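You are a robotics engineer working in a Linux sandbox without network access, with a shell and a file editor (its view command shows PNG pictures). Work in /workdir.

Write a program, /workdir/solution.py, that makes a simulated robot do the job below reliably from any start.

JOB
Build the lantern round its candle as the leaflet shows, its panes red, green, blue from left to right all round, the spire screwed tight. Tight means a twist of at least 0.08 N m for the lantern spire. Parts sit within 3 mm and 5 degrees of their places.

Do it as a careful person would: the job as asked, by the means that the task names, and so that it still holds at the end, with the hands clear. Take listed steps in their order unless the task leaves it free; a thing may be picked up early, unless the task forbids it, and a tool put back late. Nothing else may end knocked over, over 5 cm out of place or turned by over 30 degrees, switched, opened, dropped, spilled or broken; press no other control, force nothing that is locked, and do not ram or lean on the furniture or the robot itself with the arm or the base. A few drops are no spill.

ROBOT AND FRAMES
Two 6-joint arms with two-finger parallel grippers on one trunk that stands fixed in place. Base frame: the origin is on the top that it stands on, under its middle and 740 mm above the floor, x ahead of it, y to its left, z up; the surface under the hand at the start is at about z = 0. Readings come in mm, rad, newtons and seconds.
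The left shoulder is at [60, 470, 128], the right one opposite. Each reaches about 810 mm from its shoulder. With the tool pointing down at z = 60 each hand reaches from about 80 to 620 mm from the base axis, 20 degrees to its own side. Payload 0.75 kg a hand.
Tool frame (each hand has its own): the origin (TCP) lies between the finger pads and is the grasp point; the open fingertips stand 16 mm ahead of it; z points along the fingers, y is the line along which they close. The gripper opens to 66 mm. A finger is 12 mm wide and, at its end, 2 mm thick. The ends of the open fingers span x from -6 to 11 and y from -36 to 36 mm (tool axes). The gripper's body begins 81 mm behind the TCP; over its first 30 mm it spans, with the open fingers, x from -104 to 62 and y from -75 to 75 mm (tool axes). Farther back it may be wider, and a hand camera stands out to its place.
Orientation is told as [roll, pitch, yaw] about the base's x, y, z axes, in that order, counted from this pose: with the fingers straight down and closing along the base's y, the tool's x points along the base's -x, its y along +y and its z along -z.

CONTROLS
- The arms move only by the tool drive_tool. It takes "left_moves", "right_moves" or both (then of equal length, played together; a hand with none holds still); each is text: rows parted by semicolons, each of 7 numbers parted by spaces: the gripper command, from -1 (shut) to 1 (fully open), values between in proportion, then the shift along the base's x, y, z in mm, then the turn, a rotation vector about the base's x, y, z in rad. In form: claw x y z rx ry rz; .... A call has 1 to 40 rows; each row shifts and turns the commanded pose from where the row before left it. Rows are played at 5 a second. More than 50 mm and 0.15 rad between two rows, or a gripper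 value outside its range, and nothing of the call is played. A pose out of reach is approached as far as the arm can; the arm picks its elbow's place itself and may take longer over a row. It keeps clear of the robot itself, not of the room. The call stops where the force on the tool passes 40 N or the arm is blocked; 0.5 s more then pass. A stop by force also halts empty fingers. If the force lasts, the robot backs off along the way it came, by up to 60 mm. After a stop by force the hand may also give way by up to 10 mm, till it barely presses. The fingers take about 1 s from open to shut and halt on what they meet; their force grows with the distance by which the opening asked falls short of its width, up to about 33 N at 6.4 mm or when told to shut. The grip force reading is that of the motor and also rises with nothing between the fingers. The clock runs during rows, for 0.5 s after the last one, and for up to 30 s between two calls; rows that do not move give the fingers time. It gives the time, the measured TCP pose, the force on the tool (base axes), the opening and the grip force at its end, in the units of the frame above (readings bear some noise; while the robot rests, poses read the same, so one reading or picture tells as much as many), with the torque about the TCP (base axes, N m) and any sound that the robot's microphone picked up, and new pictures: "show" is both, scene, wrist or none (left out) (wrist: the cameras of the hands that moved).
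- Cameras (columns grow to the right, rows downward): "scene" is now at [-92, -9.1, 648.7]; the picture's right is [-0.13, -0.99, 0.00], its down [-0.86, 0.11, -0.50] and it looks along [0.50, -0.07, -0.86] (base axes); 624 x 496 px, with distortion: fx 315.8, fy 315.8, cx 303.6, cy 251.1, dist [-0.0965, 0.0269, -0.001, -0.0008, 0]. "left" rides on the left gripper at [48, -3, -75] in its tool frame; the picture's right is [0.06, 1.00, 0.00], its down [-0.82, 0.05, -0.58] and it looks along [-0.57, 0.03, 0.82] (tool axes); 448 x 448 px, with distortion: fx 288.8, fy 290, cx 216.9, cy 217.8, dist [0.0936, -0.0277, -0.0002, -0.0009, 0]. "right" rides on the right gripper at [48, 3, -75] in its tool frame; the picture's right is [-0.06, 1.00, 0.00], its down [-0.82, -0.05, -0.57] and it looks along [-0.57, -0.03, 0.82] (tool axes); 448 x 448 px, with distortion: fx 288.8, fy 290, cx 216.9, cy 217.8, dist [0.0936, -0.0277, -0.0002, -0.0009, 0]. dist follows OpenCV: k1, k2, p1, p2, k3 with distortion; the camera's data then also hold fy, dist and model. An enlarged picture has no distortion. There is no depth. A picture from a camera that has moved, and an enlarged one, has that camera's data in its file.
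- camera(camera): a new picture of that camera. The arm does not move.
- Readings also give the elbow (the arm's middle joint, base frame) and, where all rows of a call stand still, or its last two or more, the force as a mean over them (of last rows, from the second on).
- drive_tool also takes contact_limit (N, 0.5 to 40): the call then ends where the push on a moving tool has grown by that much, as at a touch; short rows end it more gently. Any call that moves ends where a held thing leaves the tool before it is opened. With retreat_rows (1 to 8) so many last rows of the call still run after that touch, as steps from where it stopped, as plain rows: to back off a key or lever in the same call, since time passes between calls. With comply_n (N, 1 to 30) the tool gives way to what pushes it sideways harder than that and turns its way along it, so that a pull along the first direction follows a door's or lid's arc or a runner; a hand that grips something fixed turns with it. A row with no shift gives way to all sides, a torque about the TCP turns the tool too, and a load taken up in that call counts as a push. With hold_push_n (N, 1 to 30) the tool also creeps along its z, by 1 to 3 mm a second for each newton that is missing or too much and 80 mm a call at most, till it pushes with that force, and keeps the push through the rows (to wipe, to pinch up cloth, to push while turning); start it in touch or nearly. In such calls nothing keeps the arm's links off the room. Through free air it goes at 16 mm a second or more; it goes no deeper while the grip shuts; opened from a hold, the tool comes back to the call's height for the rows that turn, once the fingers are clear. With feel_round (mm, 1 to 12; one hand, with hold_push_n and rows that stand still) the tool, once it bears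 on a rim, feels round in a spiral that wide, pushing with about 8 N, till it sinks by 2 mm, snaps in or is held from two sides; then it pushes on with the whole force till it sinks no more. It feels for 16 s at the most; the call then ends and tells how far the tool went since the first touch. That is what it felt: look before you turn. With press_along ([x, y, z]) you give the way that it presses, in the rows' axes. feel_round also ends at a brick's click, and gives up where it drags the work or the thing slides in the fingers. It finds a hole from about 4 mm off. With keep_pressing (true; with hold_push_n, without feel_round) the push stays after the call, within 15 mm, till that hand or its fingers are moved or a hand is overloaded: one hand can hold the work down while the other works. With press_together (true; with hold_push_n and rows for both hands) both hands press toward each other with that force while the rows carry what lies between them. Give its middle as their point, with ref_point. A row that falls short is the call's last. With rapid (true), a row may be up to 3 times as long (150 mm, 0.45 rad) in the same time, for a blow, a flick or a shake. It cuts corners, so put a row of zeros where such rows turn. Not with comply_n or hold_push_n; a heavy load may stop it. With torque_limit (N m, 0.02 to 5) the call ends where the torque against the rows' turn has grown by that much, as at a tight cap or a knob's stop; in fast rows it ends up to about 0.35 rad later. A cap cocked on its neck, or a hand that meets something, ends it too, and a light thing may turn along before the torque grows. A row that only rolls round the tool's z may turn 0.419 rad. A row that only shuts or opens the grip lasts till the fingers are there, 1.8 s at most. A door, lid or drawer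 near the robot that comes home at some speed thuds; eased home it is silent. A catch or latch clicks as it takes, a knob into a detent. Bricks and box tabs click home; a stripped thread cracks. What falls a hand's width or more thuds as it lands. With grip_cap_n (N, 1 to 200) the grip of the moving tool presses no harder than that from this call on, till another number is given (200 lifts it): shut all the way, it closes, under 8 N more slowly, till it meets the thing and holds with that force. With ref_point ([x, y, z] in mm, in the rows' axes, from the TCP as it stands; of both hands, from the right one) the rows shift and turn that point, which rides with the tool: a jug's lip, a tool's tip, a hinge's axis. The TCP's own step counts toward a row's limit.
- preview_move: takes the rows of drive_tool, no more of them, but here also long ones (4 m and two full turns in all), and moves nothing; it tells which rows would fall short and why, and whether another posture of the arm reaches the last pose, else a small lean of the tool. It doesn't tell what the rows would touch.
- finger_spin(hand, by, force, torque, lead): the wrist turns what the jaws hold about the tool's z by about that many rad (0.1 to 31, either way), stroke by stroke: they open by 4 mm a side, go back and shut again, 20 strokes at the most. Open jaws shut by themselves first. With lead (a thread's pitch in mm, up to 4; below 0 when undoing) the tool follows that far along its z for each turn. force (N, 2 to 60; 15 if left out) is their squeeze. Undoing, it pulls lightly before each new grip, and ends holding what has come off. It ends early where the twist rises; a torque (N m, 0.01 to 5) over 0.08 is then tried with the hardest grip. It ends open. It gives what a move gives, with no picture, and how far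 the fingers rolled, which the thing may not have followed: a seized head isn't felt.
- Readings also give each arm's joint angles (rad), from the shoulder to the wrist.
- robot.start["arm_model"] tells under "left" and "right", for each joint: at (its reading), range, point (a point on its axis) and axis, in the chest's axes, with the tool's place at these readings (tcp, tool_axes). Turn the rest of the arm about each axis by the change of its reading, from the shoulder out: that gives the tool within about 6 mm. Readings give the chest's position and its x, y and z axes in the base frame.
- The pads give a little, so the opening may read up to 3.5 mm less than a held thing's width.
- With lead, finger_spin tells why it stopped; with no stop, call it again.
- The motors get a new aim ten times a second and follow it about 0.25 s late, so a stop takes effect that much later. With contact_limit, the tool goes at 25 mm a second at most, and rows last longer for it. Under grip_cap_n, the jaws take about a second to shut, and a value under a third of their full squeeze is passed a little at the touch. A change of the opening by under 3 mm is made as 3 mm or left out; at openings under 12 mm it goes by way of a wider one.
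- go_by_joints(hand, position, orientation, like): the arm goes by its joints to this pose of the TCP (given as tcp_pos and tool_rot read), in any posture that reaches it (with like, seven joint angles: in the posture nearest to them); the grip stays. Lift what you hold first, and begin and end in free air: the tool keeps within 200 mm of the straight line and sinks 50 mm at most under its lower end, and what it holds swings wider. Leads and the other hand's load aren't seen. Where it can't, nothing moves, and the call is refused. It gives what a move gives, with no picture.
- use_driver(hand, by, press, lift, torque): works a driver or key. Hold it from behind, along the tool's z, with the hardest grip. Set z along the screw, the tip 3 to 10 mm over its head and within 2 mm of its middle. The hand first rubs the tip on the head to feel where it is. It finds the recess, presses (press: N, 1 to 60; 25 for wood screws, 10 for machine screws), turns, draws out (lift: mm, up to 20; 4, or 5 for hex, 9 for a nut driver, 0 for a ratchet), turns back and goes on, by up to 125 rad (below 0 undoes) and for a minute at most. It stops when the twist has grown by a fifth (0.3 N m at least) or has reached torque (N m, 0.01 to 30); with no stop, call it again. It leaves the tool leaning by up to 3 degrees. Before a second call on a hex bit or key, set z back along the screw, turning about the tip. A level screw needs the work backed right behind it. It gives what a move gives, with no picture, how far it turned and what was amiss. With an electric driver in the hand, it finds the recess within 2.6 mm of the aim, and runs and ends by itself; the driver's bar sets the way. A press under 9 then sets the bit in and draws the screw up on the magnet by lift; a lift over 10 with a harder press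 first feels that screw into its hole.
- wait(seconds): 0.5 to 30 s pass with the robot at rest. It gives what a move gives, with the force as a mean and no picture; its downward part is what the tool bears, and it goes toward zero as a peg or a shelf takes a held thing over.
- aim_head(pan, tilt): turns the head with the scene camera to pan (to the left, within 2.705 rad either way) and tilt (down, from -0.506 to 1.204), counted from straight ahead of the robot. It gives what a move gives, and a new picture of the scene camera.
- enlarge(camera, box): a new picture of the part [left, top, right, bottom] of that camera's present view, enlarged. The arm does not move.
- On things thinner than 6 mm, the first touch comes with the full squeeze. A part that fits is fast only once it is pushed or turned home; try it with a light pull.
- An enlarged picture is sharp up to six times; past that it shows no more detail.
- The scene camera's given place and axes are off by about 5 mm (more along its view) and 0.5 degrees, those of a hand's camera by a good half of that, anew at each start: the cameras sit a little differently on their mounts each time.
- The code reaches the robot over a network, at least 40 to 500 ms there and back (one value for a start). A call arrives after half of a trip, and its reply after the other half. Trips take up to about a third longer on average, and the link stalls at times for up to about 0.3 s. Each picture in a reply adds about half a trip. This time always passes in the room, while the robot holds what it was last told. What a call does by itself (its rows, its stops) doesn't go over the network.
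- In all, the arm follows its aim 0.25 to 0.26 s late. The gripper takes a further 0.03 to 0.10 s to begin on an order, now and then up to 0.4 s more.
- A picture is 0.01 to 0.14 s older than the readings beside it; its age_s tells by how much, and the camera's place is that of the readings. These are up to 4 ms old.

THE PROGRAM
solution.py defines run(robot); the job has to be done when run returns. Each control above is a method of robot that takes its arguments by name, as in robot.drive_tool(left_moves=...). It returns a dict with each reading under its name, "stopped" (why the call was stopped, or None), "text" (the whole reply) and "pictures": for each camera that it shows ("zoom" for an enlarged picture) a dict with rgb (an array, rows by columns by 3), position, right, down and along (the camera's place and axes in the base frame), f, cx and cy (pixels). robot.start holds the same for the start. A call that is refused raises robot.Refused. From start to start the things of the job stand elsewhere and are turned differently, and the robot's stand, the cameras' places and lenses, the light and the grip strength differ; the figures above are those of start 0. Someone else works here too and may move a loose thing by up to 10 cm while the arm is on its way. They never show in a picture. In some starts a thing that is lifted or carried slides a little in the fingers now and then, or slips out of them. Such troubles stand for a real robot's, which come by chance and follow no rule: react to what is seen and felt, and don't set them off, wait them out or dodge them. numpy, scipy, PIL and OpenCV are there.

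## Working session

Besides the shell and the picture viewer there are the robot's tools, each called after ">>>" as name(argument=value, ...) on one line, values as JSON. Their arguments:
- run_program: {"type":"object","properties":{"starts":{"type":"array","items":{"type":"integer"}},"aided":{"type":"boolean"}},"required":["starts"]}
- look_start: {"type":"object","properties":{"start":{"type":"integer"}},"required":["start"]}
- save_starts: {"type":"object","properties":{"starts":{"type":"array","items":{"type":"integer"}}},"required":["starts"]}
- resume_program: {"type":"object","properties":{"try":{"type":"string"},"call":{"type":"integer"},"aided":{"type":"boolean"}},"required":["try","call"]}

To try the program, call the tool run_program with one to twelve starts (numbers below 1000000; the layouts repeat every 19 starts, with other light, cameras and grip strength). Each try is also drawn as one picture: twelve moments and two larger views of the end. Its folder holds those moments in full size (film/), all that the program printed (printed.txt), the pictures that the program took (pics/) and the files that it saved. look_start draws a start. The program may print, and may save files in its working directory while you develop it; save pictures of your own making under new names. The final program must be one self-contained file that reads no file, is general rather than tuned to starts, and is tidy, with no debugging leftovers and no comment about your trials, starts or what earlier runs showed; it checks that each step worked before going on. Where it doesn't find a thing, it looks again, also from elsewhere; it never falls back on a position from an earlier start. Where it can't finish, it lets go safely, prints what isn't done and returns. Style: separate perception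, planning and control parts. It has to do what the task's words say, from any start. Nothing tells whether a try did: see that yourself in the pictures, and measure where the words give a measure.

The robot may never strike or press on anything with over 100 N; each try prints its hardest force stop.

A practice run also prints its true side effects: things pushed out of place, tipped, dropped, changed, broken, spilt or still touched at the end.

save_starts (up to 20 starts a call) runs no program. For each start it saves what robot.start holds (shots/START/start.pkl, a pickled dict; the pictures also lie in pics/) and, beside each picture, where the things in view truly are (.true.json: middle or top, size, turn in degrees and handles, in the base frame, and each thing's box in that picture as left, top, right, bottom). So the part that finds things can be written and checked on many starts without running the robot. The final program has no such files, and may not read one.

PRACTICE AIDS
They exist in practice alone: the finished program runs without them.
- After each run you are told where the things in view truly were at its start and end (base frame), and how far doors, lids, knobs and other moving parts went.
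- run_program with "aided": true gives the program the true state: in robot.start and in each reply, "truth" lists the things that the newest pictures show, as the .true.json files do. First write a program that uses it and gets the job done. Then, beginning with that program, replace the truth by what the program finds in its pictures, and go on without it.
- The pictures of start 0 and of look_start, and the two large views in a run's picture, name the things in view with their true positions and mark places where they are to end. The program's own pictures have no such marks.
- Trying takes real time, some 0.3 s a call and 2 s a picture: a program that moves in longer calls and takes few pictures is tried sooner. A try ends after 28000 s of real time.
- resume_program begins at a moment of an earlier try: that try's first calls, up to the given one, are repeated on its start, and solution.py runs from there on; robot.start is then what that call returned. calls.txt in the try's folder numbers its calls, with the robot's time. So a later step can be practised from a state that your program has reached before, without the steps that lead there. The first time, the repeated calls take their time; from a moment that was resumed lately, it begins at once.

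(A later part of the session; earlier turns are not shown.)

```bash
cd /workdir; awk '/== screw/{f=1} f' runs/052_start239/log.txt | head -32 | cut -c1-150; for s in 97 206 255; do echo "#### $s"; grep -B3 -A7 "TROUBLE" runs/052_start$s/log.txt | grep -v "colour\|CHECK\|place \|search" | cut -c1-130; done
```

```text
 843.9 c359 == screw the spire tight
 853.5 c362 [96] spire sup 0.93 n 232 [-6.14  0.15  0.94  0.21 -0.19 -0.  ]
 858.6 c363 at spire [ 0.82  0.06  0.38 -0.02 -0.05 -0.24] tilt 0.08
 860.4 c364 width 26.60
 864.8 c367 STOPPED drive_tool stopped in row 7 (right hand): the held thing left the tool; the commanded pose is now the measured one
 867.5 c367 TROUBLE the right arm was held up (stopped in row 7 (right hand): the held thing left the tool; the commanded pose is now the measured one
 867.5 c367   from arrive < swing < align < enter < fit_spire
 880.4 c374 [97] search spire [0.69 0.63 0.49 0.66 0.64 0.45] sup 0.94 n 0 
 880.4 c374 found spire [427.   -20.45  10.78] 115.92 
 880.4 c374 == screw the spire tight
 880.4 c374 lay out 13 [array([395., -75.]), array([350., -75.]), array([ 395., -120.])]
 902.8 c377 [98] spire sup 0.98 n 273 [-11.2    6.91  -0.11   0.46   0.16   0.97]
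 902.8 c377 TROUBLE the right arm has no grasp for the spire
 902.8 c377   from take < lay_out < stand < fetch < fit_spire
 907.3 c379 == screw the spire tight
 907.3 c379 lay out 36 [array([395., -75.]), array([350., -75.]), array([ 395., -120.])]
 922.3 c382 [99] spire sup 0.97 n 301 [ 0.69 -0.06 -0.9   0.07 -0.18 -0.1 ]
 922.3 c382 TROUBLE the right arm has no grasp for the spire
 922.3 c382   from take < lay_out < stand < fetch < fit_spire
 926.5 c384 == screw the spire tight
 926.5 c384 lay out 36 [array([395., -75.]), array([350., -75.]), array([ 395., -120.])]
 940.6 c387 [100] spire sup 0.97 n 301 [-0.71  0.3   0.96  0.03  0.02  0.08]
 940.6 c387 TROUBLE the right arm has no grasp for the spire
 940.6 c387   from take < lay_out < stand < fetch < fit_spire
 944.7 c389 == screw the spire tight
 944.7 c389 lay out 36 [array([395., -75.]), array([350., -75.]), array([ 395., -120.])]
 956.1 c392 [101] spire sup 0.98 n 303 [ 0.08 -0.52 -0.52 -0.04 -0.   -0.08]
 956.1 c392 TROUBLE the right arm has no grasp for the spire
 956.1 c392   from take < lay_out < stand < fetch < fit_spire
 959.9 c394 == screw the spire tight
 959.9 c394 lay out 36 [array([395., -75.]), array([350., -75.]), array([ 395., -120.])]
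 973.3 c397 [102] spire sup 0.97 n 302 [-0.14  0.43  0.24 -0.01  0.09  0.08]
#### 97
  62.5 c37 TROUBLE the candle is not where it was
  62.5 c37   from survey
  71.8 c39 == find the parts
--
 626.6 c365 at roof [-0.21 -1.57 -2.5  -0.3   0.13  0.  ] tilt 23.77
 627.9 c366 width 25.00
 627.9 c367 STOPPED drive_tool stopped in row 6 (right hand): the held thing left the tool; the commanded pose is now the measured
 630.1 c367 TROUBLE the right arm was held up (stopped in row 6 (right hand): the held thing left the tool; the commanded pose is 
 630.1 c367   from arrive < move < lift < fetch < fit < fit_roof
 639.8 c374 found roof [ 496.62 -108.17   40.  ] 0.00 
 639.8 c374 == put the roof on
 646.6 c377 [107] roof sup 0.12 n 56 [-6.92 -7.93 -0.66  0.25 -0.7   1.54]
 646.6 c377 TROUBLE the roof is not where it was
 646.6 c377   from sight < spot < take < fetch < fit < fit_roof
 655.2 c383 found roof [ 538.44 -155.31   40.  ] 0.00 
 655.2 c383 == put the roof on
 662.7 c386 [109] roof sup 0.92 n 494 [ 7.01 -9.59  2.81  0.4   0.16 -1.02]
 665.5 c387 at roof [-0.89 -0.86 -1.73 -0.38  0.13 -0.01] tilt 23.83
 666.8 c388 width 25.00
 666.8 c389 STOPPED drive_tool stopped in row 6 (right hand): the held thing left the tool; the commanded pose is now the measured
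 669.4 c389 TROUBLE the right arm was held up (stopped in row 6 (right hand): the held thing left the tool; the commanded pose is 
 669.4 c389   from arrive < move < lift < fetch < fit < fit_roof
 678.3 c396 found roof [ 552.04 -150.06   40.  ] 0.00 
 678.3 c396 == put the roof on
 684.8 c399 [111] roof sup 0.91 n 492 [ 6.81 -9.5   2.72  0.43  0.16 -0.96]
 687.5 c400 at roof [-0.42 -1.   -2.45 -0.26  0.07  0.07] tilt 24.00
 688.9 c401 width 25.00
--
 755.5 c434 at spire [-0.15 -0.58 -0.94 -0.27 -0.   -0.35] tilt 0.54
 756.8 c435 width 26.50
 760.9 c438 STOPPED drive_tool stopped in row 7 (left hand): the held thing left the tool; the commanded pose is now the measured 
 763.4 c438 TROUBLE the left arm was held up (stopped in row 7 (left hand): the held thing left the tool; the commanded pose is no
 763.4 c438   from arrive < swing < align < enter < fit_spire
 771.6 c446 found spire [191.42 185.3   13.99] 90.15 
 771.6 c446 == screw the spire tight
 771.6 c446 lay out 19 [array([200., 225.]), array([245., 210.]), array([140., 225.])]
 796.7 c449 [121] spire sup 0.83 n 240 [11.38 -5.05 -0.05 -0.19  0.02  0.15]
#### 206
 750.2 c337   down [ 1.68  1.37  0.7  -0.08 -0.06  0.12] [1.8 0.2 6.1]
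 753.6 c340 [84] spire sup 0.96 n 276 [ 0.44 -0.01  0.93  0.01  0.1   0.  ]
 769.1 c345 [85] spire sup 0.09 n 23 [ 1.36 19.7  -0.15 -0.23 -0.78  0.  ]
 769.1 c345 TROUBLE the spire is not where it was
 769.1 c345   from sight < spot < take < fetch < fit_spire
 779.9 c351 found spire [353.94   7.84  21.  ] 0.00 
 779.9 c351 == screw the spire tight
 797.1 c354 [87] spire sup 0.89 n 224 [ 6.22 -7.33  2.6  -0.04  0.13  0.  ]
 802.4 c355 at spire [-0.64  0.28  0.5  -0.03  0.16  0.13] tilt 0.29
 804.0 c356 width 26.80
#### 255
 812.9 c353 == screw the spire tight
 823.0 c356 [90] spire sup 0.06 n 14 [ 8.2  24.98 -0.15 -0.14  0.23 -0.  ]
 823.0 c356 TROUBLE the spire is not where it was
 823.0 c356   from sight < spot < take < fetch < fit_spire
 834.6 c362 found spire [428.29 -84.6   21.  ] 0.00 
 834.6 c362 == screw the spire tight
 849.6 c365 [92] spire sup 0.91 n 228 [-2.37  1.1   0.36  0.01 -0.02  0.  ]
 854.1 c366 at spire [-0.28  0.09 -0.24  0.07  0.05 -0.07] tilt 0.09
 855.9 c367 width 28.10
```

View /workdir/runs/052_start239/film.png

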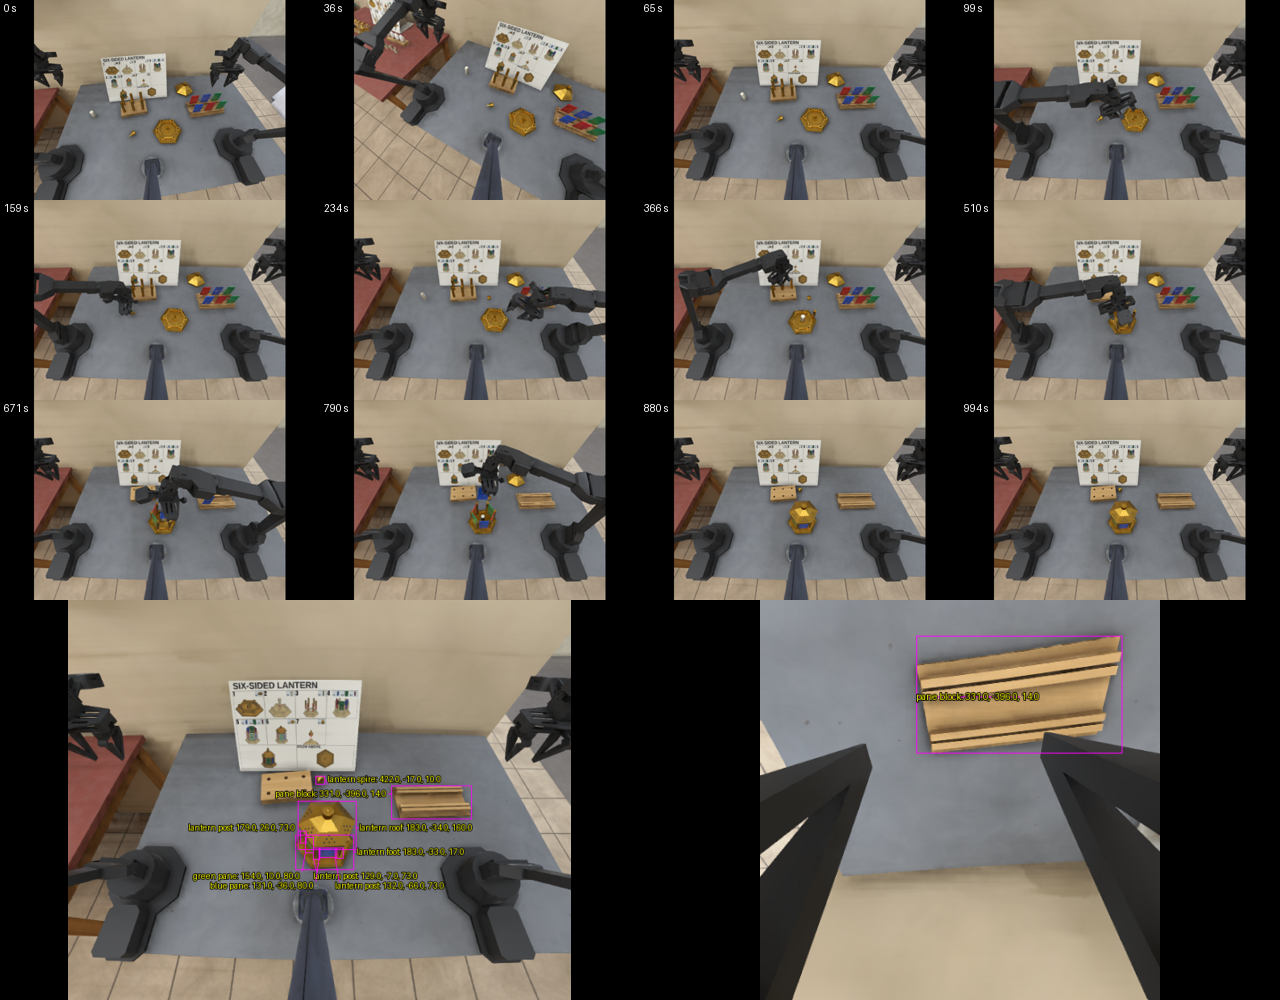

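```bash
cd /workdir && wc -l src/*.py && cat stub.py && ls
```

```text
    91 src/a_geometry.py
   137 src/b_shape.py
   172 src/c_parts.py
   236 src/d_fit.py
   169 src/e_world.py
   157 src/f_survey.py
    76 src/g_kin.py
   261 src/h_arm.py
    45 src/i_calibration.py
   141 src/j_planner.py
   223 src/k_grasps.py
   325 src/l_skills.py
   307 src/m_job.py
  2340 total
import sys; sys.path[:0]=['/workdir','/workdir/src']
from m_job import *
def run(robot):
    job=Job(robot); attach(job); job.run()
__pycache__
build.py
dev.py
devhooks.py
drops.py
ed.py
exp.py
id5.pkl
lab.py
lags.py
layouts.py
lg.py
m_fing.py
m_foot.py
m_more.py
m_peg.py
m_rack.py
m_rest.py
mos.py
ov.py
pics
rec.py
replay.py
runs
shots
sim.py
sl.py
sol_043.py
solution.py
src
src_033
src_038
src_044
start0
stub.py
t1.py
t10.py
t11.py
t12.py
t13.py
t14.py
t15.py
t16.py
t17.py
t18.py
t19.py
t2.py
t20.py
t21.py
t22.py
t23.py
t24.py
t25.py
t26.py
t27.py
t28.py
t29.py
t3.py
t30.py
t31.py
t32.py
t33.py
t34.py
t35.py
t36.py
t37.py
t38.py
t4.py
t5.py
t6.py
t7.py
t8.py
t9.py
tp.py
view
xp.py
```

```bash
cd /workdir && cat src/m_job.py
```

```text
from l_skills import *
# =============================================================================
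# The job
# =============================================================================

HEAD_VIEWS = [(0.0, 1.0), (0.5, 1.1), (-0.5, 1.1)]
THREAD_PITCH, TIGHT, TIGHTENING = 1.0, 0.1, 0.14
STROKE_START, STROKE, STROKE_OPENING = -1.5, 3.0, 40.0
TRIES = 7


class Job(Skills):
    def __init__(self, robot):
        super().__init__(robot)
        self.site = None
        self.tight = False

    def steps(self):
        """The leaflet's steps in their order. A step that is done already does nothing."""
        yield "find the parts", self.survey
        yield "bring the foot within reach of both hands", self.prepare_site
        yield "set the candle in its cup", self.fit_candle
        for k in range(6):
            yield f"set post {k + 1} in its socket", lambda count=k + 1: self.fit_post(count)
        for k in range(6):
            yield f"slide in pane {k + 1} ({PANE_COLOURS[k % 3]})", lambda index=k: self.fit_pane(index)
        yield "put the roof on", self.fit_roof
        yield "screw the spire tight", self.fit_spire
        yield "centre the roof", self.centre_roof

    def run(self):
        """Works through the steps; after a trouble it clears up and goes through them again."""
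        steps = list(self.steps())
        troubles, trouble, reached = np.zeros(len(steps), int), None, 0
        while reached < len(steps) and troubles[reached] < TRIES:
            try:
                if trouble:
                    self.recover(trouble, troubles[reached])
                for k, (name, step) in enumerate(steps):
                    if k >= reached: log("==", name)  # dev
                    step()
                    if k >= reached: checkpoint(self, str(k))  # dev
                    reached = max(reached, k + 1)
            except (Trouble, ArithmeticError, LookupError, ValueError) as error:
                print(f"Trouble: {error}.")
                log("TROUBLE", error); log_error(error)  # dev
                trouble = error
                troubles[reached] += 1
        self.finish()
        left = [name for name, _ in steps[reached:]]
        print("Not done: " + "; ".join(left) if left else "The lantern is built.")

    def finish(self):
        """Sets down what is still held and takes the hands away."""
        for arm in self.arms:
            for action in (self.empty, self.withdraw, self.park):
                try:
                    action(arm)
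                except Trouble as error:
                    print(f"Trouble: {error}.")

    def recover(self, trouble, count):
        """Frees the hands from among the things. A hold that has failed several times is given up."""
        if isinstance(trouble, Lost):
            trouble.thing.forget()
        for arm in self.arms:
            for part in self.world.load_of(arm):
                if not self.holds(arm, part):
                    part.forget()
            if not self.world.load_of(arm):
                arm.open_to(max(arm.width + 8, 20), grip_cap_n=200)
            self.withdraw(arm)
        for arm in self.arms:
            if count % 3 == 2 and self.world.foot.known:
                self.empty(arm)

    def empty(self, arm):
        for part in self.world.load_of(arm):
            self.stand(part, arm)

    # ---- finding things

    def survey(self):
        """Finds each thing whose place is not known."""
        for thing in self.world.things:
            if not thing.known:
                if not (self.find_at_home(thing) or self.find_on_table(thing)):
                    raise Lost(thing)
                log("found", thing.name, thing.middle, lean(thing.pose) / DEG, getattr(thing.holder, "name", ""))  # dev
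                if thing is self.world.pane_rack and not thing.misses:
                    sort_panes(self.head.look(apply(thing.pose, self.world.assembly(thing).corners), 10), self.world)

    def find_at_home(self, part):
        """Looks with a hand into the rack and the foot, if the part was lost near them."""
        for base, places in self.world.homes(part):
            if part.misses and np.linalg.norm((part.misses[-1] - base.middle)[:2]) < 160:
                arm = self.nearest(base.middle)
                self.ready(arm)
                for tilt, roll in ((35, 0), (10, 90)):
                    self.look_from(arm, base.middle + 40 * EZ, tilt, roll)
                    self.observe(arm, base, 20, 10)
                    view = arm.look(np.vstack([apply(base.pose @ place, part.shape.corners) for place in places]), 25)
                    where = search_places(view, self.world, part, base, places, [arm.fingers()])
                    if where is not None:
                        part.put(where, base)
                        return True
        return False

    def find_on_table(self, thing):
        """Searches the table with the head turned this way and that."""
        for arm in self.arms:
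            self.park(arm)
        for angles in HEAD_VIEWS:
            self.head.aim(*angles)
            where = search(self.head.look, self.world, thing)
            if where is not None:
                thing.put(thing.settled(where))
                return True
        return False

    # ---- moving loose parts

    def lay_out(self, part, receiver, seats, depth, keep_out):
        """Lays a lying part so that the receiving arm can take it at a slant and stand it in one of the seats."""
        arm = self.nearest(part.middle)
        spots = plan_spots(self.world, part, [(arm, 520), (receiver, 520)], keep_out)
        places = plan_lying_places(self.planner(receiver, [part]), part, spots, seats, depth)
        self.ready(arm)
        if plan_grasp(self.planner(arm, [part]), part, places, 0.0, lying_grips(part, SQUARE)) is None:
            places = lying_places(part, spots)
        log("lay out", len(places), spots)  # dev
        self.take(arm, part, places, grips=lambda: lying_grips(part, SQUARE))
        self.lift(arm, part)
        self.put_down(arm, part, places)

    def stand(self, part, receiver, keep_out=()):
        """Stands a part where the receiving arm can take it: in its rack, or else on a free spot."""
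        world, rack = self.world, self.world.rack_of(part)
        arm = part.holder if part.holder in self.arms else self.nearest((rack or part).middle)
        depth = depth_in(part, rack) if rack else 0.0
        grips = lambda: lying_grips(part, SLANTED) if part.lying else None
        for last_round in (False, False, True):
            self.ready(arm)
            if rack:
                free = sorted(world.free(rack, RACK_PLACES[part.name]),
                              key=lambda place: np.linalg.norm(apply(rack.pose, place[:3, 3]) - receiver.chain.shoulder))
                turns = np.arange(0, 360, 180 if part.name == "pane" else 30) * DEG
                seats = [place @ turn(EZ, angle) for place in free[:3 if arm is receiver else 1] for angle in turns]
                places = [rack.pose @ seat for seat in seats]
            else:
                reaches = [(arm, 590 if part.lying else 500), (receiver, 490)]
                places = standing_places(part, plan_spots(world, part, reaches, keep_out))
            if part.holder is arm or last_round or not part.lying:
                break
            if plan_grasp(self.planner(arm, [part]), part, places, depth, grips()) is not None:
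                break
            self.lay_out(part, arm, places, depth, keep_out)
        if part.holder is not arm:
            self.take(arm, part, places, depth, grips)
            self.lift(arm, part)
        if rack:
            self.insert(arm, part, rack, seats)
        else:
            self.put_down(arm, part, places)

    def can_fit(self, arm, part, base, seats):
        places = [base.pose @ seat for seat in seats]
        return plan_grasp(self.planner(arm, [part]), part, places, depth_in(part, base)) is not None

    def fetch(self, arm, part, base, seats):
        """Gets the part into this hand, held so as to suit one of the seats."""
        if part.holder is arm:
            return
        self.empty(arm)
        self.ready(arm)
        if part.holder in self.arms or part.lying or not self.can_fit(arm, part, base, seats):
            self.stand(part, arm)
            self.ready(arm)
        self.take(arm, part, [base.pose @ seat for seat in seats], depth_in(part, base))
        self.lift(arm, part)

    def fit(self, arm, part, base, seat):
        self.fetch(arm, part, base, part.likes(seat))
        self.insert(arm, part, base, part.likes(seat))

    # ---- the steps

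    def prepare_site(self):
        world, foot = self.world, self.world.foot
        if self.site is not None and np.linalg.norm((foot.middle - self.site)[:2]) < 30:
            return
        if any(post.holder is foot for post in world.posts):
            return
        for _ in range(5):
            way, angle = plan_slide(world, *self.arms, [world.candle, world.spire])
            log("site", way.ravel(), angle / DEG)  # dev
            self.clear_way(way)
            if np.linalg.norm(way[-1] - way[0]) < 15 and abs(angle) < 14 * DEG:
                break
            arm = self.nearest(*np.c_[way[:2], (0, 0)])
            self.ready(arm)
            self.slide_foot(arm, upright((*way[1], 0), heading(foot.pose[:3, 0]) + angle))
        self.site = foot.middle

    def clear_way(self, way):
        """Sets aside the loose parts that lie in the foot's way or would lie too near the lantern."""
        world, site = self.world, np.r_[way[-1], 0]
        for part in (world.candle, world.spire):
            in_way = any(way_gap(part.middle[None], start, end) < 115 for start, end in zip(way, way[1:]))
            too_near = part is world.spire and np.linalg.norm((part.middle - site)[:2]) < 135
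            if part.holder is not world.foot and (part.holder or in_way or too_near):
                self.stand(part, self.nearest(site if part is world.spire else part.middle), [building_room(way)])

    def fit_candle(self):
        candle, foot = self.world.candle, self.world.foot
        if candle.holder is not foot:
            self.fit(candle.holder or self.nearest(candle.middle), candle, foot, CUP)

    def fit_post(self, count):
        world, arm = self.world, self.arms[0]
        loose = [post for post in world.posts if post.holder is not world.foot]
        if len(loose) > 6 - count:
            seat = max(world.free(world.foot, SOCKETS), key=lambda seat: np.linalg.norm(apply(world.foot.pose, seat[:3, 3]) - arm.chain.shoulder))
            post = min(loose, key=lambda post: (post.holder is world.post_rack, np.linalg.norm(post.middle - world.foot.middle)))
            self.fit(arm, post, world.foot, seat)

    def fit_pane(self, index):
        world, arm, seat = self.world, self.arms[1], SLOTS[index]
        if world.free(world.foot, [seat]):
            panes = [pane for pane in world.panes if pane.holder is not world.foot and pane.colour == PANE_COLOURS[index % 3]]
            self.fit(arm, min(panes, key=lambda pane: (pane.holder is world.pane_rack, pane.middle[1])), world.foot, seat)

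    def fit_roof(self):
        roof, foot = self.world.roof, self.world.foot
        if roof.holder is not foot:
            self.fit(self.arms[1], roof, foot, ROOF_SEAT)

    def fit_spire(self):
        spire, roof = self.world.spire, self.world.roof
        arm = self.nearest(roof.middle)
        if self.tight:
            return
        if spire.holder is not roof:
            self.fetch(arm, spire, roof, spire.likes(SPIRE_SEAT))
            seats = sorted(spire.likes(SPIRE_SEAT), key=lambda seat: abs(
                arm.joints_for(self.tool_for(spire, roof, seat, 0.0))[5] * arm.chain.roll_sense - STROKE_START))
            self.enter(arm, spire, roof, seats[:2], self.caught)
            arm.roll(STROKE, torque_limit=TIGHT)
            spire.put(spire.pose, roof)
        for _ in range(16):
            gap = self.regrip_spire(arm)
            if gap < 0.8:
                break
            arm.open_to(0, grip_cap_n=8)
            through = arm.roll(STROKE, torque_limit=TIGHT)
            log("  stroke", gap, arm.width, arm.reading("wrist_torque"))  # dev
            if not through and gap < 2:
                self.regrip_spire(arm)
                break
        for _ in range(8):
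            twist = arm.spin_tight(TIGHTENING, THREAD_PITCH)
            if self.regrip_spire(arm) < 1.2 and twist >= TIGHT:
                break
        else:
            raise Trouble("the spire does not get tight")
        self.tight = True
        arm.move(shift(z=45) @ arm.pose)

    def regrip_spire(self, arm):
        """Opens the fingers and sets them round the spire for the next stroke. Gives the gap under it."""
        spire, roof = self.world.spire, self.world.roof
        arm.open_to(STROKE_OPENING, grip_cap_n=200)
        arm.roll(STROKE_START - arm.q[5] * arm.chain.roll_sense)
        self.observe(arm, roof, 5, 5)
        self.observe(arm, spire, 5)
        place = apply(spire.pose, (0, 0, 20.5))
        goal = pose(place, turn_between(arm.pose[:3, 2], -EZ) @ arm.pose[:3, :3])
        log("  regrip", difference(arm.pose, goal) * DD, "spire", self.offset(spire, roof, SPIRE_SEAT))  # dev
        if np.abs(difference(goal, arm.pose) * SWAY).max() > 1.8:
            arm.move(goal, fastest=6, slowest=2)
        return self.offset(spire, roof, SPIRE_SEAT)[2]

    def centre_roof(self):
        """Screwing turns and shifts the roof within its play; it is lifted by the spire and set straight."""
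        world, roof, spire = self.world, self.world.roof, self.world.spire
        arm = self.nearest(roof.middle)
        for _ in range(4):
            self.look_from(arm, world.foot.middle + 90 * EZ, 50, 0)
            self.observe(arm, world.foot)
            self.observe(arm, roof, 6, 5)
            seat = min(roof.likes(ROOF_SEAT), key=lambda seat: np.linalg.norm(difference(seat, roof.local)[3:]))
            error = difference(roof.local, seat)
            log("roof error", error * DD)  # dev
            if np.linalg.norm(error[:2]) < 2.1 and abs(error[2]) < 3 and np.linalg.norm(error[3:]) < 3.6 * DEG:
                return
            grasp = plan_grasp(self.planner(arm, [spire]), spire, [spire.pose])
            arm.claw = claw_for(opening_for(spire, grasp))
            self.go(arm, spire.pose @ backed_off(spire, grasp, 15))
            world.foot.put(self.sight(arm, roof, 6, 0) @ inverse(roof.local))
            self.close_on(arm, spire, grasp)
            roof.put(self.sight(arm, roof, 5, 0), arm)
            for height in (3.0, -0.5):
                self.lower(arm, roof, world.foot, seat, height, 2)
            arm.open_to(STROKE_OPENING)
            roof.put(roof.pose, world.foot)
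            arm.move(shift(z=45) @ arm.pose)
        raise Trouble("the roof does not sit straight")
```

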